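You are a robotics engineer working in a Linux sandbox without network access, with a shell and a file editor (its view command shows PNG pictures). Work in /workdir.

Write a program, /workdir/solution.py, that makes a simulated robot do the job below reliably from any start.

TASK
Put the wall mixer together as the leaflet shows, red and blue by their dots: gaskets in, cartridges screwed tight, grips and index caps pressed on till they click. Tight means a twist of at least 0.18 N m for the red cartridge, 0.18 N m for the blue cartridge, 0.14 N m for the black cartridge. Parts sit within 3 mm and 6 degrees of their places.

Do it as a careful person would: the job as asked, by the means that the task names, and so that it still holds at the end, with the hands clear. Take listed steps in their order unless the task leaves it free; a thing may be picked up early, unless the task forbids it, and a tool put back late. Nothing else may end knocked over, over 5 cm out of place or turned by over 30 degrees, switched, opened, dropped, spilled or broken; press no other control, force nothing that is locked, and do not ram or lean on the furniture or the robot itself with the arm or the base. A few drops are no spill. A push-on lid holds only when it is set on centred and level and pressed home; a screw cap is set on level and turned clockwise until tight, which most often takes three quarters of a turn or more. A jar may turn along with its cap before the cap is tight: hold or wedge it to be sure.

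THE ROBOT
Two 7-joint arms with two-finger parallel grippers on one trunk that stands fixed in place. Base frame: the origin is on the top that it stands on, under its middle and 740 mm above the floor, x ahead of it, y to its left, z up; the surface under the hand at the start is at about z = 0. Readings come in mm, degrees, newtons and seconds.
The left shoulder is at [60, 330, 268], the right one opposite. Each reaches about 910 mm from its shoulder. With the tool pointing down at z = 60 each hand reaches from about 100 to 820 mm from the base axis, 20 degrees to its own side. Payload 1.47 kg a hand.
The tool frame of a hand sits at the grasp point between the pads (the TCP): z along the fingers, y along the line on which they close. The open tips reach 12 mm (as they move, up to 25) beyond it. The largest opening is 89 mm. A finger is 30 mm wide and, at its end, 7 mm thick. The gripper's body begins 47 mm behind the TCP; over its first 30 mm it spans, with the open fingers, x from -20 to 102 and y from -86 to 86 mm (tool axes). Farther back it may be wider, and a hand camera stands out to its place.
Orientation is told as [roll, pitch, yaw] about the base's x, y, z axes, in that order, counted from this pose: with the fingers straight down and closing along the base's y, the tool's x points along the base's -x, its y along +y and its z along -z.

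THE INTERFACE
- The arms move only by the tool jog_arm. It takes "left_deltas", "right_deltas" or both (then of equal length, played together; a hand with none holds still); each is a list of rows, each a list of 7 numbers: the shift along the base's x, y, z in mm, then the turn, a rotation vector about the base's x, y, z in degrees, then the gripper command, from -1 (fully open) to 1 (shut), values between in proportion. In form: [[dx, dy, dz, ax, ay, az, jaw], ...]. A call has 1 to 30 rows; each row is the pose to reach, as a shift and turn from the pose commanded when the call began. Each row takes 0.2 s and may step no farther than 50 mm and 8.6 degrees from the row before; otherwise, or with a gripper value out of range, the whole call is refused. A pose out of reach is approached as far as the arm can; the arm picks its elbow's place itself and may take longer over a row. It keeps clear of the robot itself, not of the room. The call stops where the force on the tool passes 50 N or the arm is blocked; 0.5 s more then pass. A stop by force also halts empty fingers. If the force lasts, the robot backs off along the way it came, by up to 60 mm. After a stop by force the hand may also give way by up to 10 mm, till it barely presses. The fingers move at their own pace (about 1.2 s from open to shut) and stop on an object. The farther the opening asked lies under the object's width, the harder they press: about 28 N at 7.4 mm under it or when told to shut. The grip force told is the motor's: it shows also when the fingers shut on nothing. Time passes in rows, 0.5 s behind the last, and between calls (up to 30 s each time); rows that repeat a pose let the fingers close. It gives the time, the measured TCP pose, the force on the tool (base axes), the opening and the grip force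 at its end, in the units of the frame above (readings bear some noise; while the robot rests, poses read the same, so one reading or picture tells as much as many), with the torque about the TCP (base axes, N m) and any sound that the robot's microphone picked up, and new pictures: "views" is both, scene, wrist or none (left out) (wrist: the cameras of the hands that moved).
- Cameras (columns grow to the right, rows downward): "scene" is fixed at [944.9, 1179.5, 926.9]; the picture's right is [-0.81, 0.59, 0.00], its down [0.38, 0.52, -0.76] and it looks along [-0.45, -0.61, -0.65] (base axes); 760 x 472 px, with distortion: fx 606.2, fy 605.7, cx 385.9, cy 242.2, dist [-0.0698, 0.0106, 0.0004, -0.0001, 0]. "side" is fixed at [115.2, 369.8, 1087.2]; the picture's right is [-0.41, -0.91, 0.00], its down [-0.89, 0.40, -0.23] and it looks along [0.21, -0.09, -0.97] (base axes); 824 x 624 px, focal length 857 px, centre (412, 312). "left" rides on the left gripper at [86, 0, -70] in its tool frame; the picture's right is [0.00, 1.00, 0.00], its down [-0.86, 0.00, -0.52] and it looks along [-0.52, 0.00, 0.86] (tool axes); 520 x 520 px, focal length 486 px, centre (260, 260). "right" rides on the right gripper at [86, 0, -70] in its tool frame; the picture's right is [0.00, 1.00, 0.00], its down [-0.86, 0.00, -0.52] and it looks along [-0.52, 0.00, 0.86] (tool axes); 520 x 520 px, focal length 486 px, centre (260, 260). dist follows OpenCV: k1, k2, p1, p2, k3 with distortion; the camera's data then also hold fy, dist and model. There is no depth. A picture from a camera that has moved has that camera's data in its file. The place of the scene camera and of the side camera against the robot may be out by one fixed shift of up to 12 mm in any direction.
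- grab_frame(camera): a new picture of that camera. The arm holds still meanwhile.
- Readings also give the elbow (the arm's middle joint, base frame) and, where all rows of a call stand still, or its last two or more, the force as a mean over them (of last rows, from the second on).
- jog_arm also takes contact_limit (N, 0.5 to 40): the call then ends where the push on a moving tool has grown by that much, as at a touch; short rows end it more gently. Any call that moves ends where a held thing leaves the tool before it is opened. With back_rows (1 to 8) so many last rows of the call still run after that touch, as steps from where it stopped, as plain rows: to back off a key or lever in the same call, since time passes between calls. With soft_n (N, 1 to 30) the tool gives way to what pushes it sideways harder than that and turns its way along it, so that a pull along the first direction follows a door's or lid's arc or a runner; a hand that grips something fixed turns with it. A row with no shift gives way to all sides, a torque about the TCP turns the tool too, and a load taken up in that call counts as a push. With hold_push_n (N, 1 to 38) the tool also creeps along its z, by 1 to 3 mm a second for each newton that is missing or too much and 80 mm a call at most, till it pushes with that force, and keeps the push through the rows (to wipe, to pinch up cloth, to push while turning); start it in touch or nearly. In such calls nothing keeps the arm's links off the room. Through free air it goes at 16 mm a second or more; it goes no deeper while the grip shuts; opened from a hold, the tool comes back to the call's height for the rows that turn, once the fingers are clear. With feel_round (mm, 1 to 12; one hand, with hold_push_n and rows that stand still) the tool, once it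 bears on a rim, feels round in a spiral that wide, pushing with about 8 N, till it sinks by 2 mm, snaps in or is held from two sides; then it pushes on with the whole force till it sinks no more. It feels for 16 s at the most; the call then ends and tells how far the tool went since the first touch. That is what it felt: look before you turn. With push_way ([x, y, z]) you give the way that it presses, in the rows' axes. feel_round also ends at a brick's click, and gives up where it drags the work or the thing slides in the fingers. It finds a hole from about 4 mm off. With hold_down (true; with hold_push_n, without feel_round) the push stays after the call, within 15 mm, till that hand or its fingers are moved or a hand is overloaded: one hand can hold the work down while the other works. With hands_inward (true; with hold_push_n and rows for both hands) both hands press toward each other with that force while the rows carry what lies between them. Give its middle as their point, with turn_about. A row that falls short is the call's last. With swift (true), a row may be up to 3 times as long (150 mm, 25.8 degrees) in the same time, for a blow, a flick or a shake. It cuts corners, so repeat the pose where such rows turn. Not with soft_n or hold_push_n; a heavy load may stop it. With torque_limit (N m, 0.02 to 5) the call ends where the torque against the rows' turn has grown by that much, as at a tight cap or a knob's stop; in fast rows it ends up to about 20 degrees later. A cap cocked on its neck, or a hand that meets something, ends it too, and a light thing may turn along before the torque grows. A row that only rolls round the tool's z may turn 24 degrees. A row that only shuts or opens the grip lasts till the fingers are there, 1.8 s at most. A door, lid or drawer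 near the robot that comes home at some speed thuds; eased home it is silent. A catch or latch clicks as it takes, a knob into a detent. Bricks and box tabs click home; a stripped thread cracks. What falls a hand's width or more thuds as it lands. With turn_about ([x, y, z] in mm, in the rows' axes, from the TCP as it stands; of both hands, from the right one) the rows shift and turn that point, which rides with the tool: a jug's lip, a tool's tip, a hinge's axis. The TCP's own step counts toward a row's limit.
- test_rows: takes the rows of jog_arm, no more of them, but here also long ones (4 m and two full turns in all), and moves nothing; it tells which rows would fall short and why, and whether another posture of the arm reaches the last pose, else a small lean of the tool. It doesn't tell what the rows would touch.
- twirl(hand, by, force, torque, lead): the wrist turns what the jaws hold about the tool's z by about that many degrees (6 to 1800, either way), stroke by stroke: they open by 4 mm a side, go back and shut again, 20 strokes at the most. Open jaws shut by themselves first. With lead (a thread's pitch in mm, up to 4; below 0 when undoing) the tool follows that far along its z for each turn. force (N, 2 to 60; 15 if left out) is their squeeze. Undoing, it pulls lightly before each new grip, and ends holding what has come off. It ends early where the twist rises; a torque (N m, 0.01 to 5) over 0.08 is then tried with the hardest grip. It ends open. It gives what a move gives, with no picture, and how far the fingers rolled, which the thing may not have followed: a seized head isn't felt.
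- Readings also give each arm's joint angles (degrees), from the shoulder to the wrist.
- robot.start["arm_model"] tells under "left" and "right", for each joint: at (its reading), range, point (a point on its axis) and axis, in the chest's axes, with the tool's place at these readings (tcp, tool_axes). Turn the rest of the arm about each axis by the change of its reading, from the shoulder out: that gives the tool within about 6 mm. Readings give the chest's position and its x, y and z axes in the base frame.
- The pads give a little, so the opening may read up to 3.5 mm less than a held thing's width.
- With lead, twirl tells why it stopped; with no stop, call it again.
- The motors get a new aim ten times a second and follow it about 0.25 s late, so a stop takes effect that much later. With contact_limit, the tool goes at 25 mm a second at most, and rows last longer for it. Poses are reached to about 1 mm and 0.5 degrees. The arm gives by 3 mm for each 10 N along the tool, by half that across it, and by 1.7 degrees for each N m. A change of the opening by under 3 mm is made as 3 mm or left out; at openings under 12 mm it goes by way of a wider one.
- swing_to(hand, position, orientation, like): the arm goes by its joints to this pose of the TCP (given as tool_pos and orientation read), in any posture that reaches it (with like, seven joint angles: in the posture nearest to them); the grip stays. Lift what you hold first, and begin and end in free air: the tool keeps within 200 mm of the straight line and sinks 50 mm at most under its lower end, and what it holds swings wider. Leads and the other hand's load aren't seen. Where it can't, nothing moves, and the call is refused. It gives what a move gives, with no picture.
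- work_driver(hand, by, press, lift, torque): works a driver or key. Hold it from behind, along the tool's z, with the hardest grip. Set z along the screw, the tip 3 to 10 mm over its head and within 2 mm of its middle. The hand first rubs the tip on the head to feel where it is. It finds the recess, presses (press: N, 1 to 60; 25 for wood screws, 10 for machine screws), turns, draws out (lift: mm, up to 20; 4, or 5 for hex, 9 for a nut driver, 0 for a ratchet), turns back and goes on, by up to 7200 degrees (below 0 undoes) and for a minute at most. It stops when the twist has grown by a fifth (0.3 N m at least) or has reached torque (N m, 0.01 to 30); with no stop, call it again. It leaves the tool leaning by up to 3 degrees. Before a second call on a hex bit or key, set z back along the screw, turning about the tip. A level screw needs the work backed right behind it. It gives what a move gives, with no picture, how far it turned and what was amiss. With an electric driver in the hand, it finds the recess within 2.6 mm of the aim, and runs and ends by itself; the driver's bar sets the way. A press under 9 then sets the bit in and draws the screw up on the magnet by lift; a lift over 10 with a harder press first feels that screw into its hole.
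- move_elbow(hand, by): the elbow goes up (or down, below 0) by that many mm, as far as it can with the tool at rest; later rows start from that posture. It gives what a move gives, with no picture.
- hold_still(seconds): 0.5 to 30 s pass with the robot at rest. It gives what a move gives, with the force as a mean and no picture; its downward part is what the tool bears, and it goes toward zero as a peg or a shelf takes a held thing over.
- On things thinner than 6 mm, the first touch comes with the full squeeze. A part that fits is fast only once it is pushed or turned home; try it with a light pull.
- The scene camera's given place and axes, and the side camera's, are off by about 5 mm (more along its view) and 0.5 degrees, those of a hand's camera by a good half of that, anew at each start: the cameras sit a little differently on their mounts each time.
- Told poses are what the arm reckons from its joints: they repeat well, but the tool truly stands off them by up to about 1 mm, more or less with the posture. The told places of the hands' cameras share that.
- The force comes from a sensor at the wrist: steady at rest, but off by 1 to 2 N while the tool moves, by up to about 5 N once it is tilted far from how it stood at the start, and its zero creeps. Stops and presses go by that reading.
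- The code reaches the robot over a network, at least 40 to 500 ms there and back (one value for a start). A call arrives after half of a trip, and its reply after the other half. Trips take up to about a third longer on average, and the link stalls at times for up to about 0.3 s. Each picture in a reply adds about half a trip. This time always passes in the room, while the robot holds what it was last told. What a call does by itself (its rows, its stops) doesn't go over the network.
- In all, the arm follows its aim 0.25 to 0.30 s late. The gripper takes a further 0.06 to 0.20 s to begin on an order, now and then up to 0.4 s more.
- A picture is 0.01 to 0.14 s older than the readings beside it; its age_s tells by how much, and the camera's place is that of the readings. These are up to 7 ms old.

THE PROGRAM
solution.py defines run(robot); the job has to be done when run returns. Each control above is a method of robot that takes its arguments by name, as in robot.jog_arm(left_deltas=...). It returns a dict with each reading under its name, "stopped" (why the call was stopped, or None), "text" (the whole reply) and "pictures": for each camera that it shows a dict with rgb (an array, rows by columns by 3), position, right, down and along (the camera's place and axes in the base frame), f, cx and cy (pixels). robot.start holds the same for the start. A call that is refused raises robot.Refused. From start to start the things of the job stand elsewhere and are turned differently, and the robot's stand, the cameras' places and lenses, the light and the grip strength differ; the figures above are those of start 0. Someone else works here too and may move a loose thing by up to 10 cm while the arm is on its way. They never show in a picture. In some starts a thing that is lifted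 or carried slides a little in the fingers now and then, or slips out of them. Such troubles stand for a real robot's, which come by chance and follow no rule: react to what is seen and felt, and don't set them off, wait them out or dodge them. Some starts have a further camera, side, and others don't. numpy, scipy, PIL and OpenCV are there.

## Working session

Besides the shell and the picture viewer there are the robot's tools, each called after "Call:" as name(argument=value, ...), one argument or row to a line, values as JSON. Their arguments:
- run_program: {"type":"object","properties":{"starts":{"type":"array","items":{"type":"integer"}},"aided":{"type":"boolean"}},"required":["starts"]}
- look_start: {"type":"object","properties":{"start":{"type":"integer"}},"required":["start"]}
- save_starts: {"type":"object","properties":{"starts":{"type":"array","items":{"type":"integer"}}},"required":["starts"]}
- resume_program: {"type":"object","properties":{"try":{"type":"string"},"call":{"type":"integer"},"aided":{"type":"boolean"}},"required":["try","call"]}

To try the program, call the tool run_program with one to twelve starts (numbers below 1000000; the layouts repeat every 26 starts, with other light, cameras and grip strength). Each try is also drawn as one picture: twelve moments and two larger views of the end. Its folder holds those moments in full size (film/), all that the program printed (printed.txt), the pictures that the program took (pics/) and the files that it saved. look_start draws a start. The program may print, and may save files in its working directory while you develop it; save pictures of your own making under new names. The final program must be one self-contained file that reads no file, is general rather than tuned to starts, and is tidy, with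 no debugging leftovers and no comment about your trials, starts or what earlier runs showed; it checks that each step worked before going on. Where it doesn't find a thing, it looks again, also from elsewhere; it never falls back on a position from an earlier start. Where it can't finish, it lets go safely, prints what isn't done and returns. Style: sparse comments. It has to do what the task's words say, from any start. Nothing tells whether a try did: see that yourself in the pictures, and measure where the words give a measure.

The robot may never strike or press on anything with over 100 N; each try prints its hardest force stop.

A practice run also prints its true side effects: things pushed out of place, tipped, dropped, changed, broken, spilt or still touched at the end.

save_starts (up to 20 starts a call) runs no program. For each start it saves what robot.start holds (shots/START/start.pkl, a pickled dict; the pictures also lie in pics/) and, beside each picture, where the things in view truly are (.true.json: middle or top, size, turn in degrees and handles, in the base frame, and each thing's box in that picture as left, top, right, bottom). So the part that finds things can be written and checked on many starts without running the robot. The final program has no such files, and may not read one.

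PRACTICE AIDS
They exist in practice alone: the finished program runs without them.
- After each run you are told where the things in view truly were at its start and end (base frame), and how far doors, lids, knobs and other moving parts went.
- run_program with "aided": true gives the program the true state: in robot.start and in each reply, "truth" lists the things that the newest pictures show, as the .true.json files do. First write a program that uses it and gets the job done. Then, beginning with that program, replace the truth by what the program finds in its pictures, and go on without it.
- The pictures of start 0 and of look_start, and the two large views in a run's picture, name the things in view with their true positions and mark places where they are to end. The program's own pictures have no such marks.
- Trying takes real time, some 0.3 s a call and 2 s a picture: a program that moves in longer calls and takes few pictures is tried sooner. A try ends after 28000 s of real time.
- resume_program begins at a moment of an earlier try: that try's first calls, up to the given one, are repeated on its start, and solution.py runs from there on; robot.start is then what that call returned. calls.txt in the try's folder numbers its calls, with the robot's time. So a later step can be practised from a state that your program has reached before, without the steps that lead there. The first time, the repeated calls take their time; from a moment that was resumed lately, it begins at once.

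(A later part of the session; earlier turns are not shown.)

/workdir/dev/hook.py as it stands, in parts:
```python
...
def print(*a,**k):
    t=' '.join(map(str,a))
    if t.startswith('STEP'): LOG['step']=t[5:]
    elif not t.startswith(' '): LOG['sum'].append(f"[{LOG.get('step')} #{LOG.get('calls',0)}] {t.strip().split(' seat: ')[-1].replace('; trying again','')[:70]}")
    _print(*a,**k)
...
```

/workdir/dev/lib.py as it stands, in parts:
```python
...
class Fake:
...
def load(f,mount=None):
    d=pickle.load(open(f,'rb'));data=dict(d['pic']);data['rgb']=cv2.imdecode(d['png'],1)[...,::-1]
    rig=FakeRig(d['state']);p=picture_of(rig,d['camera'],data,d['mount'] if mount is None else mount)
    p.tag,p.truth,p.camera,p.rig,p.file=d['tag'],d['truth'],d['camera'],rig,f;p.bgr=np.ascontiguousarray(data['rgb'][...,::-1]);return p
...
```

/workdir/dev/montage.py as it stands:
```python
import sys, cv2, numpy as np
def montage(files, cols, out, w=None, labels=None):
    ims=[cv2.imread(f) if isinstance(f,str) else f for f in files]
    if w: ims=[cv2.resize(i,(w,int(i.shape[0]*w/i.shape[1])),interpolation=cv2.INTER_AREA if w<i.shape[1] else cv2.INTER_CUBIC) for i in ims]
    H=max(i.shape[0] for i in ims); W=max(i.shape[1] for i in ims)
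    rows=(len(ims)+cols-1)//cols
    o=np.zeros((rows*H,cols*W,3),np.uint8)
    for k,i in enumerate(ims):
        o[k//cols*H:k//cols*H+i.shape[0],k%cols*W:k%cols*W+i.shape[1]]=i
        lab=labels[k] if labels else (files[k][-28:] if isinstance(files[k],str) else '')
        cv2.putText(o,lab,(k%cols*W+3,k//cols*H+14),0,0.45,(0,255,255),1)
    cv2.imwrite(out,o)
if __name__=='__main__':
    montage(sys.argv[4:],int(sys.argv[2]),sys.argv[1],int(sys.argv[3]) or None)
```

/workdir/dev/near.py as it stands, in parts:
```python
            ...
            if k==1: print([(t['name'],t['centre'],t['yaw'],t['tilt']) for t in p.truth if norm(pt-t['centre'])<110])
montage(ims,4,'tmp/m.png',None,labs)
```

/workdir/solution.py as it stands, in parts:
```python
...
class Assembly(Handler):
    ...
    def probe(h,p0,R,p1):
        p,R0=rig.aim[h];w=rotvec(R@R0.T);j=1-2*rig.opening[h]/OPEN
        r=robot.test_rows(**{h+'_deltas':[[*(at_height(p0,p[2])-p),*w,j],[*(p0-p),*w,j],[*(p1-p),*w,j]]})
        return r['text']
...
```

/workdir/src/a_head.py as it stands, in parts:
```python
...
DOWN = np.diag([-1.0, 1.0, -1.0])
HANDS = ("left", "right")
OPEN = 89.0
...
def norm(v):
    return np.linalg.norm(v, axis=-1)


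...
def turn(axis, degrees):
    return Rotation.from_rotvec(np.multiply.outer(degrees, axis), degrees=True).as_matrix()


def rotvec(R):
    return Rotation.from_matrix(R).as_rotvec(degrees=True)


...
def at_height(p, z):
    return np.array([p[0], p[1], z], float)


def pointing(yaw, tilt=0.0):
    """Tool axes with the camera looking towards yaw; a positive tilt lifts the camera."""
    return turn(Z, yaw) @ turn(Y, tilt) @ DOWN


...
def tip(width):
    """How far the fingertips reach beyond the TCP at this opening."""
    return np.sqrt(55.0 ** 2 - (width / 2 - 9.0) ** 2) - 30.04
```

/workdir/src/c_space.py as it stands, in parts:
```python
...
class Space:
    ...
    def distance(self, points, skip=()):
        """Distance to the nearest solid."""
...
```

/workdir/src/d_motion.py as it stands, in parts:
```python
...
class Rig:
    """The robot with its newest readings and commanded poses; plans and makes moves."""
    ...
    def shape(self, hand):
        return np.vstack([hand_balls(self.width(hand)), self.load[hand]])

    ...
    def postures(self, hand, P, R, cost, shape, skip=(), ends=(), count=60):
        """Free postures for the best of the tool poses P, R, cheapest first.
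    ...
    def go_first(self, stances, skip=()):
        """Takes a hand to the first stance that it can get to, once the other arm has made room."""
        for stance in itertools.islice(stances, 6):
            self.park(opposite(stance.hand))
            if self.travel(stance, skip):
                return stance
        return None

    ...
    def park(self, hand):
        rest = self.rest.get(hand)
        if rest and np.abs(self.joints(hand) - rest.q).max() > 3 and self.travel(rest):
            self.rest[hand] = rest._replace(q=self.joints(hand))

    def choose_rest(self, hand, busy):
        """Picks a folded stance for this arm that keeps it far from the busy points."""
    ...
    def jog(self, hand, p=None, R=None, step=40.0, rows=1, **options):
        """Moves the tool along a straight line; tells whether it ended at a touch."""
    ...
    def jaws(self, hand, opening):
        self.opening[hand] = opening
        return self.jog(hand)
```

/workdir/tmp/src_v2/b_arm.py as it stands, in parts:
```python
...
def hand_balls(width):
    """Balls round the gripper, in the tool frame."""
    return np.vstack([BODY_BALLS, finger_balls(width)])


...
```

```bash
cd /workdir && sed "s/left hand would fall short: //; s/the arm would meet the robot's body/body/; s/; no clear posture reaches the last pose from here/ NP/; s/; it does with.*//; s/ and 0.0 degrees//" runs/029_start1/printed.txt | head -31 | cut -c1-150
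```

```text
other 0 89 0 30 | row 3 (row 3: body; short by 125.0 mm NP)
other 0 89 0 70 | row 3 (row 3: body; short by 125.0 mm NP)
other 0 89 30 30 | row 3 (row 3: body; short by 67.0 mm NP)
other 0 89 60 30 | row 3 (row 3: body; short by 39.0 mm NP)
other 0 30 0 30 | row 3 (row 3: body; short by 125.0 mm NP)
other 90 89 0 30 | row 3 (row 3: body; short by 111.0 mm NP)
other 90 89 0 70 | row 3 (row 3: body; short by 103.0 mm NP)
other 90 89 30 30 | row 3 (row 3: body; short by 101.0 mm NP)
other 90 89 60 30 | row 2, 3 (row 2: body; short by 17.0 mm NP)
other 90 30 0 30 | row 3 (row 3: body; short by 94.0 mm NP)
other 180 89 0 30 | row 3 (row 3: the arm would meet the other arm; short by 73.0 mm NP)
other 180 89 0 70 | row 3 (row 3: the arm would meet the other arm; short by 72.0 mm NP)
other 180 89 30 30 | row 3 (row 3: body; short by 37.0 mm NP)
other 180 89 60 30 | row 3 (row 3: body; short by 39.0 mm NP)
other 180 30 0 30 | row 3 (row 3: the arm would meet the other arm; short by 73.0 mm NP)
own 0 89 0 30 | row 3 (row 3: body; short by 156.0 mm NP)
own 0 89 0 70 | row 3 (row 3: body; short by 154.0 mm NP)
own 0 89 30 30 | row 3 (row 3: body; short by 89.0 mm NP)
own 0 89 60 30 | row 3 (row 3: body; short by 37.0 mm NP)
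own 0 30 0 30 | row 3 (row 3: body; short by 156.0 mm NP)
own 90 89 0 30 | row 3 (row 3: joint 4 at its end (1 is at the shoulder); short by 132.0 mm NP)
own 90 89 0 70 | row 3 (row 3: joint 2, 4 at its end (1 is at the shoulder); short by 109.0 mm NP)
own 90 89 30 30 | row 3 (row 3: body; short by 111.0 mm NP)
own 90 89 60 30 | row 3 (row 3: body; short by 101.0 mm NP)
own 90 30 0 30 | row 3 (row 3: joint 4 at its end (1 is at the shoulder); short by 132.0 mm NP)
own 180 89 0 30 | row 3 (row 3: joint 4 at its end (1 is at the shoulder); short by 130.0 mm NP)
own 180 89 0 70 | row 3 (row 3: joint 2, 4 at its end (1 is at the shoulder); short by 109.0 mm NP)
own 180 89 30 30 | row 3 (row 3: body; short by 34.0 mm NP)
own 180 89 60 30 | row 3 (row 3: body; short by 37.0 mm NP)
own 180 30 0 30 | row 3 (row 3: joint 4 at its end (1 is at the shoulder); short by 130.0 mm NP)
pole 0 89 0 30 | row 3 (row 3: body; short by 80.0 mm NP
```

```bash
cd /workdir && cat > dev/e17.py <<'E'


def run(robot):
    import re,pickle
    rig=Rig(robot);out=[];rng=np.random.default_rng(0)
    for h in HANDS: rig.jog(h,at_height(rig.aim[h][0],420))
    rig.space.floor=280
    rig.choose_rest('right',np.array([[300,0,300.]]));rig.park('right')
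    rig.space.floor=100
    for h,name,c,bearing,start,n in (('left','other',[60,-330,0],50,[230,-130,300],30),('left','pole',[0,0,0],30,[220,110,300],12)):
      c=np.array(c,float)
      for yaw in (0,180):
        R=pointing(np.array([bearing+yaw]));s=rig.go_first(rig.postures(h,np.array([start],float),R,np.zeros(1),rig.shape(h)))
        for op in (89,50,0):
          rig.jaws(h,op)
          for k in range(n):
            b=bearing+rng.uniform(-25,25);u=turn(Z,b)@X;z=rng.uniform(15,110)
            R=pointing(b+yaw+rng.uniform(-65,65),rng.uniform(15,70)*(-1 if yaw else 1))@turn(X,rng.uniform(-30,30)*(k%2))
            p,R0=rig.aim[h];w=rotvec(R@R0.T);j=1-2*op/OPEN;p0,p1=c+u*200+z*Z,c+u*20+z*Z
            t=robot.test_rows(**{h+'_deltas':[[*(at_height(p0,p[2]-80)-p),*w,j],[*(p0-p),*w,j],[*(p1-p),*w,j]]})['text']
            m=re.search(r"short: row 3 \(row 3: the arm would meet (the robot's body|the other arm); short by ([0-9.]+) mm and 0.0",t)
            if m: out.append((name,op,p1+u*float(m[2])-c,R,m[1]))
    pickle.dump(out,open('probe.pkl','wb'));print(len(out))
E
./build dev/e17.py
```

```text
1764 solution.py
```

Call:
run_program(
  starts=[1],
  aided=true,
)

```text
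start 1: the program ran to its end; ended at 95 s after 271 calls; force stops 0; side effects: none; picture: runs/030_start1/film.png
truly, at the start (base frame, mm): fibre gasket middle [212.0, -53.0, 20.0], turned -90.0 degrees; chrome sleeve middle [156.0, -327.0, 16.0], turned 150.0 degrees; fibre gasket middle [212.0, -123.0, 20.0], turned -90.0 degrees; chrome sleeve middle [68.0, -541.0, 16.0], turned 136.0 degrees; chrome sleeve middle [157.0, -530.0, 16.0], turned -60.0 degrees; red cartridge middle [287.0, -194.0, 15.0], turned 93.0 degrees; red banded grip middle [368.0, -763.0, 15.0], turned 140.0 degrees; red index cap middle [131.0, -5.0, 5.0], turned -22.0 degrees; blue cartridge middle [447.0, -158.0, 13.0], turned 11.0 degrees; blue banded grip middle [370.0, -511.0, 15.0], turned 31.0 degrees; blue index cap middle [374.0, -20.0, 5.0], turned -100.0 degrees; black cartridge middle [353.0, -94.0, 13.0], turned -37.0 degrees; black diverter grip middle [249.0, -609.0, 14.0], turned 8.0 degrees; wall mixer leaflet middle [570.0, -426.0, 133.0], turned -84.0 degrees; cartridge block middle [238.0, -88.0, 11.0], turned -90.0 degrees; pipe elbow middle [640.0, 210.0, 24.0], turned 120.0 degrees
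truly, at the end (base frame, mm): fibre gasket middle [212.0, -53.0, 20.0], turned -90.0 degrees; chrome sleeve middle [156.0, -327.0, 16.0], turned 150.0 degrees; fibre gasket middle [212.0, -123.0, 20.0], turned -90.0 degrees; chrome sleeve middle [68.0, -541.0, 16.0], turned 136.0 degrees; chrome sleeve middle [157.0, -530.0, 16.0], turned -60.0 degrees; red cartridge middle [287.0, -194.0, 15.0], turned 93.0 degrees; red banded grip middle [368.0, -763.0, 15.0], turned 140.0 degrees; red index cap middle [131.0, -5.0, 5.0], turned -22.0 degrees; blue cartridge middle [447.0, -158.0, 13.0], turned 11.0 degrees; blue banded grip middle [370.0, -511.0, 15.0], turned 31.0 degrees; blue index cap middle [374.0, -20.0, 5.0], turned -100.0 degrees; black cartridge middle [353.0, -94.0, 13.0], turned -37.0 degrees; black diverter grip middle [249.0, -609.0, 14.0], turned 8.0 degrees; cartridge block middle [238.0, -88.0, 11.0], turned -90.0 degrees
219
```

```bash
cd /workdir && cat > tmp/t.py <<'E'
from lib import *
D=pickle.load(open('runs/030_start1/probe.pkl','rb'))
O=[d for d in D if d[0]=='other' and 'body' in d[4]]
E=lambda *e:Rotation.from_euler('xyz',e,degrees=True).as_matrix()@DOWN
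O+=[('',50.7,np.array([116.7,37.2,68.5]),E(0,30,60)),('',50.7,np.array([117,37.7,63.1]),E(0,-37,-120)),('',58,np.array([107.6,-53,73.1]),E(0,-10,-165))]
print(len(O),collections.Counter((d[0],d[4]) for d in D))
rows=[]
for d in O:
    s=hand_balls(d[1]);c=s[:,:3]@d[3].T+d[2];g=norm(c[:,:2])-s[:,3];i=g.argmin()
    rows.append((d[1],c[i,2],g[i],i,s[i,2]))
rows=np.array(rows);print(rows[-3:])
im=np.full((400,700,3),255,np.uint8)
for op,z,g,i,sz in rows: cv2.circle(im,(int(z*4+40),int(400-g*3.5)),4,{89:(0,0,255),0:(255,0,0)}.get(op,(0,160,0)),-1 if sz>0 else 1)
for v in range(0,160,20): cv2.putText(im,str(v),(v*4+40,395),0,.4,0);cv2.putText(im,str(v),(0,int(400-v*3.5)),0,.4,0);cv2.line(im,(30,int(400-v*3.5)),(700,int(400-v*3.5)),(220,220,220))
cv2.imwrite('tmp/m.png',im)
rig=Rig(Fake(1))
print(np.sort([ (rig.space.distance(hand_balls(d[1])[:,:3]@d[3].T+d[2])-hand_balls(d[1])[:,3]).min() for d in D if d[0]=='pole']).round())
E
./py tmp/t.py
```

```text
149 Counter({('other', "the robot's body"): 146, ('pole', "the robot's body"): 58, ('other', 'the other arm'): 15})
[[ 50.7  185.61  79.66  14.   -85.  ]
 [ 50.7   54.87  85.01  29.    18.97]
 [ 58.   172.44  83.35   9.   -94.  ]]
[-30. -23. -22. -22. -21. -21. -21. -21. -20. -20. -19. -18. -18. -16. -16. -16. -16. -16. -16. -16. -16. -16. -16. -16. -16. -16. -16. -15. -15. -14. -14. -14. -13.
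 -13. -13. -13. -13. -13. -12. -12. -12. -12. -12. -12. -12. -12. -12. -12. -11.  -8.  -8.  -8.  -7.  -7.  -5.  -5.  -4.  33.]
```

View /workdir/tmp/m.png

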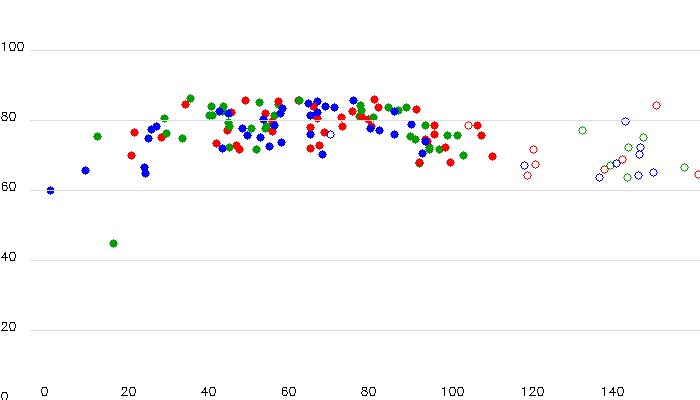

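```bash
cd /workdir && cat >> tmp/t.py <<'E'
def model(x,d):
    w=d[1];z=tip(w)
    s=np.array([[0,w/2+x[0],z-x[1]],[0,-w/2-x[0],z-x[1]]])@d[3].T+d[2]
    return (norm(s-[x[4],x[5],x[2]])-x[3]).min()
F=[d for d,r in zip(O,rows) if r[4]>0]+O[-3:]
f=least_squares(lambda x:[model(x,d) for d in F],[3,10,60,100,0,0],loss='cauchy',f_scale=2);print(f.x,np.percentile(f.fun,[0,5,25,50,75,95,100]),f.fun[-3:])
def model2(x,d):
    s=hand_balls(d[1]);c=s[:,:3]@d[3].T+d[2];return (norm(c-[x[2],x[3],x[0]])-s[:,3]-x[1]).min()
f=least_squares(lambda x:[model2(x,d) for d in F],[60,80,0,0],loss='cauchy',f_scale=2);print(f.x,np.percentile(f.fun,[0,5,25,50,75,95,100]),f.fun[-3:])
E
./py tmp/t.py | tail -2
```

```text
[ 0.69 12.23 60.08 87.11 16.45  0.93] [-13.4   -3.84  -0.88   0.13   0.83   4.64  85.13] [ 0.4   0.15 -1.13]
[64.37 75.39 13.37 -2.59] [-13.79  -3.21  -1.28  -0.09   1.3    3.33  89.57] [-0.57 -0.75 -3.27]
```

```bash
cd /workdir && wc -l src/*.py && cat src/a_head.py src/b_arm.py src/c_space.py src/d_motion.py
```

```text
   83 src/a_head.py
  101 src/b_arm.py
   48 src/c_space.py
  283 src/d_motion.py
  159 src/e_picture.py
   94 src/f_mixer.py
  238 src/f_parts.py
   56 src/f_things.py
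   39 src/g_look.py
  209 src/h_table.py
  239 src/i_handle.py
  192 src/j_job.py
 1741 total
"""Assembles the wall mixer: gaskets, cartridges, sleeves, grips and index caps."""
import collections
import contextlib
import copy
import itertools

import cv2
import numpy as np
from scipy.ndimage import maximum_filter
from scipy.optimize import least_squares
from scipy.spatial.transform import Rotation

X, Y, Z = np.eye(3)
DOWN = np.diag([-1.0, 1.0, -1.0])
HANDS = ("left", "right")
OPEN = 89.0


class Failed(Exception):
    """A step did not work out, but may be tried again."""


class Slipped(Failed):
    def __init__(self):
        super().__init__("the part slipped out of the fingers")


class Lost(Exception):
    """The job cannot go on."""


# Geometry

def norm(v):
    return np.linalg.norm(v, axis=-1)


def unit(v):
    return v / np.maximum(norm(v), 1e-9)[..., None]


def turn(axis, degrees):
    return Rotation.from_rotvec(np.multiply.outer(degrees, axis), degrees=True).as_matrix()


def rotvec(R):
    return Rotation.from_matrix(R).as_rotvec(degrees=True)


def heading(v):
    return np.degrees(np.arctan2(v[..., 1], v[..., 0]))


def wrap(degrees, period=360.0):
    return (degrees + period / 2) % period - period / 2


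def at_height(p, z):
    return np.array([p[0], p[1], z], float)


def pointing(yaw, tilt=0.0):
    """Tool axes with the camera looking towards yaw; a positive tilt lifts the camera."""
    return turn(Z, yaw) @ turn(Y, tilt) @ DOWN


def frame_along(axis):
    side = unit(np.cross(axis, X if abs(axis[0]) < 0.8 else Y))
    return np.stack([np.cross(side, axis), side, axis], 1)


def grid(*axes):
    return np.stack(np.meshgrid(*axes, indexing="ij"), -1).reshape(-1, len(axes)).astype(float)


def ring(count):
    return turn(Z, np.arange(count) * 360 / count) @ X


def tip(width):
    """How far the fingertips reach beyond the TCP at this opening."""
    return np.sqrt(55.0 ** 2 - (width / 2 - 9.0) ** 2) - 30.04


# Arms and free space

def beads(a, b, radius, n):
    return np.c_[np.linspace(a, b, n), np.broadcast_to(radius, n)]


# Balls (x, y, z, radius) round each link of the upright right arm, measured from its shoulder.
LINK_BALLS = [
    np.vstack([beads([0, 0, -225], [0, 0, -60], 49, 5)]),
    np.vstack([beads([0, 0, 0], [0, 40, 0], 51, 2)]),
    np.vstack([beads([0, 72, 0], [0, 72, 120], 49, 4), beads([0, 0, 135], [0, 0, 190], 48, 2), [[0, 36, 130, 47]]]),
    np.vstack([beads([10, 0, 235], [52, 0, 293], 47, 3), [[52, -40, 293, 47]]]),
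    np.vstack([beads([52, -66, 293], [-22, -60, 380], 46, 4), beads([-25, 0, 390], [-25, 0, 450], 45, 2)]),
    np.vstack([beads([-25, 0, 490], [-25, -25, 520], 40, 2), beads([-25, -52, 550], [-25, -52, 635], 36, 3)]),
    np.vstack([beads([-25, 0, 635], [-105, 0, 615], 44, 3), beads([-101, 0, 660], [-101, 0, 700], 41, 2),
               [[-62, 0, 670, 40]]]),
]
BODY_BALLS = np.vstack([
    beads([0, -10, -130], [0, 10, -130], 38, 2), beads([0, -22, -92], [0, 22, -92], 31, 3),
    beads([0, -29, -64], [0, 29, -64], 25, 3), beads([-39, 0, -106], [-39, 0, -94], 21, 2),
    beads([45, 0, -113], [65, 0, -101], 10, 2), beads([0, 48, -162], [0, -48, -162], 13, 2),
    [[87, 0, -85, 21], [0, 0, -160, 39]]])


def finger_balls(width):
    y, z = width / 2, tip(width)
    finger = np.vstack([
        beads([-11.5, y + 3.5, z - 3.5], [11.5, y + 3.5, z - 3.5], 3.6, 4),
        beads([-10, y + 5, z - 15], [10, y + 5, z - 15], [5, 8, 5], 3),
        beads([-10, y + 5, z - 28], [10, y + 5, z - 28], [5, 8, 5], 3),
        [[0, y + 9, z - 44, 14], [0, y + 23, z - 57, 11], [0, 1.34 * y + 34, 1.65 * z - 89, 11]]])
    return np.vstack([finger, finger * [1, -1, 1, 1]])


def hand_balls(width):
    """Balls round the gripper, in the tool frame."""
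    return np.vstack([BODY_BALLS, finger_balls(width)])


class Arm:
    """Kinematics of one arm, worked out for many postures at a time."""

    def __init__(self, model, chest, chest_axes):
        self.points = np.array(model["point"]) @ chest_axes + chest
        self.axes = unit(np.array(model["axis"]) @ chest_axes)
        self.low, self.high = np.array(model["range"]).T
        self.shoulder = self.points[0].copy()
        self.tcp = np.array(model["tcp"]) @ chest_axes + chest
        self.tool_axes = (np.array(model["tool_axes"]) @ chest_axes).T
        for i, angle in enumerate(model["at"]):
            R, p = turn(self.axes[i], -angle), self.points[i]
            self.points[i + 1:] = (self.points[i + 1:] - p) @ R.T + p
            self.axes[i + 1:] = self.axes[i + 1:] @ R.T
            self.tcp, self.tool_axes = R @ (self.tcp - p) + p, R @ self.tool_axes
        self.sense = np.sign(self.axes[0, 2])

    def links(self, Q):
        R, t = np.tile(np.eye(3), (len(Q), 1, 1)), np.zeros((len(Q), 3))
        frames = [(R, t)]
        for q, axis, point in zip(np.radians(Q).T[..., None, None], self.axes, self.points):
            K = np.cross(np.eye(3), axis)
            turned = R @ (np.eye(3) + np.sin(q) * K + (1 - np.cos(q)) * (K @ K))
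            R, t = turned, t + (R - turned) @ point
            frames.append((R, t))
        return frames

    def tool(self, frames):
        R, t = frames[-1]
        return R @ self.tcp + t, R @ self.tool_axes

    def solve(self, P, R, Q, rounds=25):
        """Postures near Q that put the tool at P, R, and which of them get there."""
        Q = np.array(Q, float)
        for _ in range(rounds):
            frames = self.links(Q)
            p, r = self.tool(frames)
            miss = np.c_[(P - p) / 300, np.radians(rotvec(R @ r.transpose(0, 2, 1)))]
            if norm(miss).max() < 1e-3:
                break
            axes = np.stack([f[0] @ a for f, a in zip(frames, self.axes)], 1)
            points = np.stack([f[0] @ c + f[1] for f, c in zip(frames, self.points)], 1)
            J = np.concatenate([np.cross(axes, p[:, None] - points) / 300, axes], 2)
            eased = J * np.clip(np.minimum(Q - self.low, self.high - Q) / 25 - 0.22, 0.02, 1)[..., None]
            step = eased @ np.linalg.solve(J.transpose(0, 2, 1) @ eased + 1e-3 * np.eye(6), miss[..., None])
            step = np.degrees(step[..., 0])
            step /= np.maximum(1, np.abs(step).max(1, keepdims=True) / 20)
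            Q = np.clip(Q + step, self.low + 6, self.high - 6)
        return Q, norm(miss) < 4e-3

    def balls(self, Q, hand):
        """Centres, radii and link numbers of the balls round the arm; the hand counts as link 7."""
        frames = self.links(Q)
        p, r = self.tool(frames)
        centres = [(b[:, :3] * [1, self.sense, 1] + self.shoulder) @ R.transpose(0, 2, 1) + t[:, None]
                   for b, (R, t) in zip(LINK_BALLS, frames)]
        centres.append(hand[:, :3] @ r.transpose(0, 2, 1) + p[:, None])
        groups = LINK_BALLS + [hand]
        return (np.concatenate(centres, 1), np.concatenate([b[:, 3] for b in groups]),
                np.repeat(np.arange(8), [len(b) for b in groups]))


def box(centre, R, size, margin):
    return np.asarray(centre, float), R, np.asarray(size) / 2, 0.0, margin


def cylinder(foot, axis, radius, height, margin):
    return foot + axis * height / 2, frame_along(axis), Z * height / 2, radius, margin


def distance_to(solid, points):
    centre, R, half, radius, margin = solid
    q = np.abs((points - centre) @ R) - half
    side = np.hypot(np.maximum(q[..., 0], 0), np.maximum(q[..., 1], 0)) - radius
    inside = np.minimum(np.maximum(side, q[..., 2]), 0)
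    return np.hypot(np.maximum(side, 0), np.maximum(q[..., 2], 0)) + inside - margin


class Space:
    """What the arms keep clear of: solids by name, a floor and a fence along the table's edges."""

    def __init__(self, arms):
        self.solids = {"pole": [box([-55, 0, 60], np.eye(3), [215, 96, 120], 8),
                                cylinder(np.array([-15.0, 0, 90]), unit(Z - X / 4), 40, 900, 15)],
                       "feet": [cylinder(at_height(arm.shoulder, 0), Z, 64, 11, 2) for arm in arms]}
        self.floor = 0.0
        self.fence = np.zeros((0, 3)), np.zeros(0)

    def but(self, skip):
        return [solid for thing, solids in self.solids.items() if thing not in skip for solid in solids]

    def distance(self, points, skip=()):
        """Distance to the nearest solid."""
        flat = points.reshape(-1, 3)
        low, high = flat.min(0, initial=9999), flat.max(0, initial=-9999)
        nearest = np.full(len(flat), 200.0)
        for solid in self.but(skip):
            extent = norm(solid[2]) + solid[3] + 80
            if norm(np.clip(solid[0], low, high) - solid[0]) < extent:
                near = np.flatnonzero(flat[:, 2] < solid[0][2] + extent)
                nearest[near] = np.minimum(nearest[near], distance_to(solid, flat[near]))
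        return nearest.reshape(points.shape[:-1])

    def gaps(self, centres, radii, skip=()):
        """Free room round each ball."""
        normals, offsets = self.fence
        fence = (offsets - centres @ normals.T).min(-1, initial=200.0)
        return np.minimum(np.minimum(self.distance(centres, skip), fence), centres[..., 2] - self.floor) - radii


# Motion

Stance = collections.namedtuple("Stance", "hand q p R index cost")
# Starting postures for the search: elbow up, with the wrist plain, sideways or folded over.
SEEDS = np.array([[0, 15, 0, 120, 0, 45, 0], [90, -40, -70, 160, -80, 35, 20], [-90, -40, 70, 160, 80, 35, -20],
                  [-70, -20, 55, 150, -155, -40, 165], [70, -20, -55, 150, 155, -40, -165]], float)


def opposite(hand):
    return HANDS[hand == HANDS[0]]


def padded(shape, by):
    return shape + [0, 0, 0, by]


def ball_gap(a, a_radii, b, b_radii):
    squares = (a * a).sum(-1)[:, :, None] + (b * b).sum(-1)[:, None] - 2 * a @ b.transpose(0, 2, 1)
    return (np.sqrt(np.maximum(squares, 0)) - a_radii[:, None] - b_radii).min((1, 2))


def strain(arm, Q):
    """How awkward each posture is."""
    limits = np.maximum(25 - np.minimum(Q - arm.low, arm.high - Q), 0).sum(1)
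    return (0.4 * limits + 0.1 * np.abs(Q[:, 2]) + 0.05 * np.abs(Q[:, 4]) + 0.5 * np.maximum(12 - np.abs(Q[:, 5]), 0)
            + 0.5 * np.maximum(50 - Q[:, 3], 0))


class Rig:
    """The robot with its newest readings and commanded poses; plans and makes moves."""

    def __init__(self, robot):
        self.robot, self.now = robot, dict(robot.start)
        chest = np.array(self.now["chest position"]), np.array(self.now["chest axes"])
        self.arms = {hand: Arm(self.now["arm_model"][hand], *chest) for hand in HANDS}
        self.space = Space(self.arms.values())
        self.aim = {hand: self.pose(hand) for hand in HANDS}
        self.opening = {hand: self.width(hand) for hand in HANDS}
        self.load = {hand: np.zeros((0, 4)) for hand in HANDS}
        self.rest, self.clicks = {}, 0

    def pose(self, hand):
        R = Rotation.from_euler("xyz", self.now[hand + "_orientation"], degrees=True).as_matrix()
        return np.array(self.now[hand + "_tool_pos"], float), R @ DOWN

    def joints(self, hand):
        return np.array(self.now[hand + "_joint angles"], float)

    def width(self, hand):
        return self.now[hand + "_grip_width"]

    def squeeze(self, hand):
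        return self.now[hand + "_gripper_force"]

    def shape(self, hand):
        return np.vstack([hand_balls(self.width(hand)), self.load[hand]])

    def call(self, control, **arguments):
        reply = getattr(self.robot, control)(**arguments)
        self.now.update(reply)
        self.clicks += any(line.startswith("heard") and ("snap" in line or "click" in line) for line in reply["text"].splitlines())
        return reply

    def clearance(self, hand, Q, shape, skip=(), parked=True):
        """Least free room round the arm in each posture; the other arm counts as parked if it can be."""
        centres, radii, link = self.arms[hand].balls(Q, shape)
        moving, outer = link >= 3, np.r_[np.zeros(np.sum(link < 7), bool), shape[:, 2] > -120]
        gaps = self.space.gaps(centres[:, moving], (radii + 12 * (link < 6))[moving], skip).min(1)
        for near, far, slack in ((link >= 6, link <= 3, 28), (link == 7, link == 4, 12), (link == 5, link <= 2, 8),
                                 (outer, link == 5, 8)):
            gaps = np.minimum(gaps, ball_gap(centres[:, near], radii[near], centres[:, far], radii[far]) - slack)
        other = opposite(hand)
        q = self.rest[other].q if parked and other in self.rest else self.joints(other)
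        theirs, sizes, _ = self.arms[other].balls(q[None], self.shape(other))
        return np.minimum(gaps, ball_gap(centres[:, moving], radii[moving], theirs, sizes) - 20)

    def postures(self, hand, P, R, cost, shape, skip=(), ends=(), count=60):
        """Free postures for the best of the tool poses P, R, cheapest first.

        Each of ends holds further places, one for each pose, that a straight move has to reach.
        """
        arm, stages = self.arms[hand], [P, *ends]
        centres = np.concatenate([shape[:, :3] @ R.transpose(0, 2, 1) + p[:, None] for p in stages], 1)
        radii = np.tile(shape[:, 3], len(stages))
        free = self.space.gaps(centres, radii, skip).min(1) > 0
        reach = np.max([norm(p - 247 * R[:, :, 2] - arm.shoulder) for p in stages], 0)
        order = [i for i in np.argsort(cost) if free[i] and reach[i] < 725 and cost[i] < np.inf]
        for first in range(0, len(order), count):
            index = np.repeat(order[first:first + count], len(SEEDS) + 1)
            Q, good = self.seeds(hand, P[index], R[index]), True
            price = cost[index]
            for k, p in reversed(list(enumerate(stages))):
                before = Q
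                Q, reached = arm.solve(p[index], R[index], Q, 40 if k == len(ends) else 12)
                good = good & reached & ((k == len(ends)) | (np.abs(Q - before).max(1) < 50))
                index, Q, price, good = index[good], Q[good], price[good], good[good]
                if not len(Q):
                    break
                gaps = self.clearance(hand, Q, shape, skip)
                good = (gaps > 0) & (Q[:, 3] > 32) & (Q[:, 3] < 173)
                price = price + (strain(arm, Q) + 0.5 * np.maximum(15 - gaps, 0)) / len(stages)
            price = price + (0.25 if len(self.load[hand]) else 0.04) * np.abs(Q - self.joints(hand)).max(1)
            yield from (Stance(hand, Q[j], P[index[j]], R[index[j]], index[j], price[j]) for j in np.argsort(price) if good[j])

    def seeds(self, hand, P, R):
        arm, Q = self.arms[hand], np.resize(np.vstack([np.zeros(7), SEEDS]), (len(P), 7))
        bearing = heading(P - 247 * R[:, :, 2] - arm.shoulder)
        Q[:, 0] += bearing
        Q[:, 6] = wrap(Q[:, 6] + bearing - heading(R[:, :, 1]) - 90)
        Q[:, 0::2] *= arm.sense
        Q[::len(SEEDS) + 1] = self.joints(hand)
        return np.clip(Q, arm.low + 6, arm.high - 6)

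    def passable(self, hand, a, b, skip):
        arm = self.arms[hand]
        Q = np.linspace(a, b, int(np.abs(b - a).max() / 2.5) + 3)
        p, _ = arm.tool(arm.links(Q))
        gaps = self.clearance(hand, Q, self.shape(hand), skip, parked=False)
        need = np.minimum(0.12 * np.minimum(norm(p - p[0]), norm(p - p[-1])), 15)
        return bool((gaps >= need + np.linspace(min(gaps[0], 0), 0, len(Q)) - 1).all())

    def above(self, hand, q):
        """Postures that lead from q into the open."""
        arm = self.arms[hand]
        (p,), (R,) = arm.tool(arm.links(q[None]))
        out = at_height(p - arm.shoulder, 0)
        inward = unit(out) * (np.clip(norm(out), 300, 520) - norm(out))
        P = np.array([p + 90 * Z + inward / 3, at_height(p + inward, max(p[2], 370))])
        Q, good = arm.solve(P, R, np.tile(q, (2, 1)))
        return list(Q[good])

    def route(self, hand, goal, skip):
        """Postures to pass through on a free way to the goal."""
        start, arm = self.joints(hand), self.arms[hand]
        middle = (start + goal) / 2
        tucked = [np.r_[j1, j2, 0, j4, middle[4], j6, middle[6]] for j1 in (middle[0], start[0], goal[0])
                  for j2, j4, j6 in ((-20, 105, 90), (-10, 75, 60), (10, 80, 90))]
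        nodes = [start, goal] + self.above(hand, start) + self.above(hand, goal)
        nodes += list(np.clip(tucked, arm.low + 6, arm.high - 6))
        free = {}
        for hops in range(4):
            ways = [(0, *via, 1) for via in itertools.permutations(range(2, len(nodes)), hops)]
            for way in sorted(ways, key=lambda w: norm(np.diff([nodes[i] for i in w], axis=0)).sum()):
                for a, b in zip(way, way[1:]):
                    if (a, b) not in free:
                        free[a, b] = free[b, a] = self.passable(hand, nodes[a], nodes[b], skip) and (
                            b == 1 or self.clearance(hand, nodes[b][None], self.shape(hand), skip, False)[0] > 5)
                    if not free[a, b]:
                        break
                else:
                    return [nodes[i] for i in way[1:]]
        return None

    def travel(self, stance, skip=()):
        way = self.route(stance.hand, stance.q, skip)
        return way is not None and all(self.swing(stance.hand, q, (stance.p, stance.R) if q is way[-1] else None) for q in way)

    def go_first(self, stances, skip=()):
        """Takes a hand to the first stance that it can get to, once the other arm has made room."""
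        for stance in itertools.islice(stances, 6):
            self.park(opposite(stance.hand))
            if self.travel(stance, skip):
                return stance
        return None

    def low_path(self, stance):
        """Tool poses in short steps that lead to the stance, no higher than the things on the way call for."""
        (p, R), shape = self.aim[stance.hand], self.shape(stance.hand)
        spin, lifts = rotvec(stance.R @ R.T), np.arange(0, 240, 6)
        share = np.linspace(0, 1, int(max(norm(stance.p - p) / 10, norm(spin) / 6)) + 2)
        P = np.linspace(*(at_height(end, min(p[2], stance.p[2])) for end in (p, stance.p)), len(share))
        centres = shape[:, :3] @ (turn(spin, share) @ R).transpose(0, 2, 1) + P[:, None]
        blocked = self.space.gaps(centres[:, None] + lifts[:, None, None] * Z, shape[:, 3]).min(2) < 8
        need = maximum_filter(((lifts + 6) * blocked).max(1), 3)
        P = np.vstack([p, P + need[:, None] * Z, stance.p])
        P[:, 2] = np.minimum(np.maximum.accumulate(P[:, 2]), np.maximum.accumulate(P[::-1, 2])[::-1])
        path = np.c_[P, np.r_[0, share, 1]]
        rows = np.r_[0, np.cumsum(np.maximum(norm(np.diff(P, axis=0)) / 15, np.diff(path[:, 3]) * norm(spin) / 6))]
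        path = np.array([np.interp(np.linspace(0, rows[-1], int(rows[-1]) + 2)[1:], rows, column) for column in path.T])
        return path[:3].T, turn(spin, path[3]) @ R

    def glide(self, stance):
        """Goes slowly along the low path if the arm can follow it; tells whether it got there."""
        hand, (P, R) = stance.hand, self.low_path(stance)
        Q = [self.joints(hand)]
        for pose in zip(P, R):
            (q,), (reached,) = self.arms[hand].solve(*pose, [Q[-1]], 8)
            if not reached or np.abs(q - Q[-1]).max() > 20:
                return False
            Q.append(q)
        gaps = self.clearance(hand, np.array(Q), self.shape(hand), parked=False)
        if np.abs(Q[-1] - stance.q).max() > 70 or gaps.min() < min(gaps[0], gaps[-1], 0) - 1:
            return False
        for first in range(0, len(P), 30):
            self.follow(hand, P[first:first + 30], R[first:first + 30])
            if norm(self.pose(hand)[0] - P[:first + 30][-1]) > 3:
                return False
        return True

    def carry_to(self, stances):
        stances = list(itertools.islice(stances, 10))
        return next((stance for stance in stances if self.glide(stance)), None) or self.go_first(stances)

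    def park(self, hand):
        rest = self.rest.get(hand)
        if rest and np.abs(self.joints(hand) - rest.q).max() > 3 and self.travel(rest):
            self.rest[hand] = rest._replace(q=self.joints(hand))

    def choose_rest(self, hand, busy):
        """Picks a folded stance for this arm that keeps it far from the busy points."""
        arm, options = self.arms[hand], grid(np.arange(-120, 121, 20), [200, 300], [460, 560])
        P = turn(Z, options[:, 0]) @ X * options[:, 1:2] + at_height(arm.shoulder, 0) + options[:, 2:] * Z
        stances = self.postures(hand, P, pointing(options[:, 0] + 180), np.zeros(len(P)), padded(hand_balls(OPEN), 30))

        def nuisance(stance):
            (centres,), _, link = arm.balls(stance.q[None], BODY_BALLS)
            return stance.cost - 0.2 * norm(centres[link >= 3, None] - busy).min()

        self.rest.pop(hand, None)
        for stance in sorted(stances, key=nuisance)[:8]:
            if self.route(hand, stance.q, ()):
                self.rest[hand] = stance
                break

    def fence_in(self, points, mixer=None):
        """Keeps the arms over the table, since walls may stand round it; the side before the spout is open."""
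        yaws = np.arange(0, 90, 0.5) if mixer is None else mixer.yaw + np.arange(-15, 15, 0.5)
        R = min(turn(Z, yaws), key=lambda r: np.prod(np.ptp(points @ r, axis=0)[:2]))
        normals = np.array([Y, X, -X, -Y])[:4 if mixer is None else 3] @ R.T
        shoulders = np.array([arm.shoulder for arm in self.arms.values()])
        self.space.fence = normals, np.maximum((points @ normals.T).max(0) - 25, (shoulders @ normals.T).max(0) + 200)

    def swing(self, hand, q, pose=None, splits=5):
        """Goes to this posture, in legs short enough for the joints to move evenly; tells whether it got there."""
        arm = self.arms[hand]
        Q = np.linspace(self.joints(hand), q, 21)
        P, axes = arm.tool(arm.links(Q))
        p, R = pose or (P[-1], axes[-1])
        bow, sag = norm(P - np.linspace(P[0], p, len(P))).max(), min(P[0, 2], p[2]) - P[:, 2].min()
        if not splits or (bow < 170 and sag < 35):
            orientation = Rotation.from_matrix(R @ DOWN).as_euler("xyz", degrees=True).tolist()
            try:
                reply = self.call("swing_to", hand=hand, position=p.tolist(), orientation=orientation, like=q.tolist())
            except self.robot.Refused:
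                if not splits or np.abs(q - Q[0]).max() < 12:
                    return False
            else:
                self.arrive(hand, reply, p, R)
                if reply["stopped"]:
                    raise Failed(reply["stopped"])
                return True
        return self.swing(hand, Q[10], None, splits - 1) and self.swing(hand, q, pose, splits - 1)

    def arrive(self, hand, reply, p, R):
        here = self.pose(hand)
        self.aim[hand] = here if reply["stopped"] or norm(here[0] - p) > 5 else (p, R)
        if "left the tool" in (reply["stopped"] or ""):
            raise Slipped()

    def follow(self, hand, P, R, **options):
        p0, R0 = self.aim[hand]
        jaw = np.full(len(P), np.clip(1 - 2 * self.opening[hand] / OPEN, -1, 1))
        reply = self.call("jog_arm", **{hand + "_deltas": np.c_[P - p0, rotvec(R @ R0.T), jaw].tolist()}, **options)
        self.arrive(hand, reply, P[-1], R[-1])
        return reply

    def jog(self, hand, p=None, R=None, step=40.0, rows=1, **options):
        """Moves the tool along a straight line; tells whether it ended at a touch."""
        p0, R0 = self.aim[hand]
        p, spin = p0 if p is None else p, np.zeros(3) if R is None else rotvec(R @ R0.T)
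        rows = int(min(30, max(rows, np.ceil(norm(p - p0) / step), np.ceil(norm(spin) / 7))))
        share = np.arange(1, rows + 1) / rows
        reply = self.follow(hand, p0 + np.outer(share, p - p0), turn(spin, share) @ R0, **options)
        if "on the row's line" in (reply["stopped"] or ""):
            way = unit(p - p0)
            self.aim[hand] = p0 + way * ((self.pose(hand)[0] - p0) @ way), turn(spin, 1) @ R0
        return bool(reply["stopped"])

    def jaws(self, hand, opening):
        self.opening[hand] = opening
        return self.jog(hand)
```

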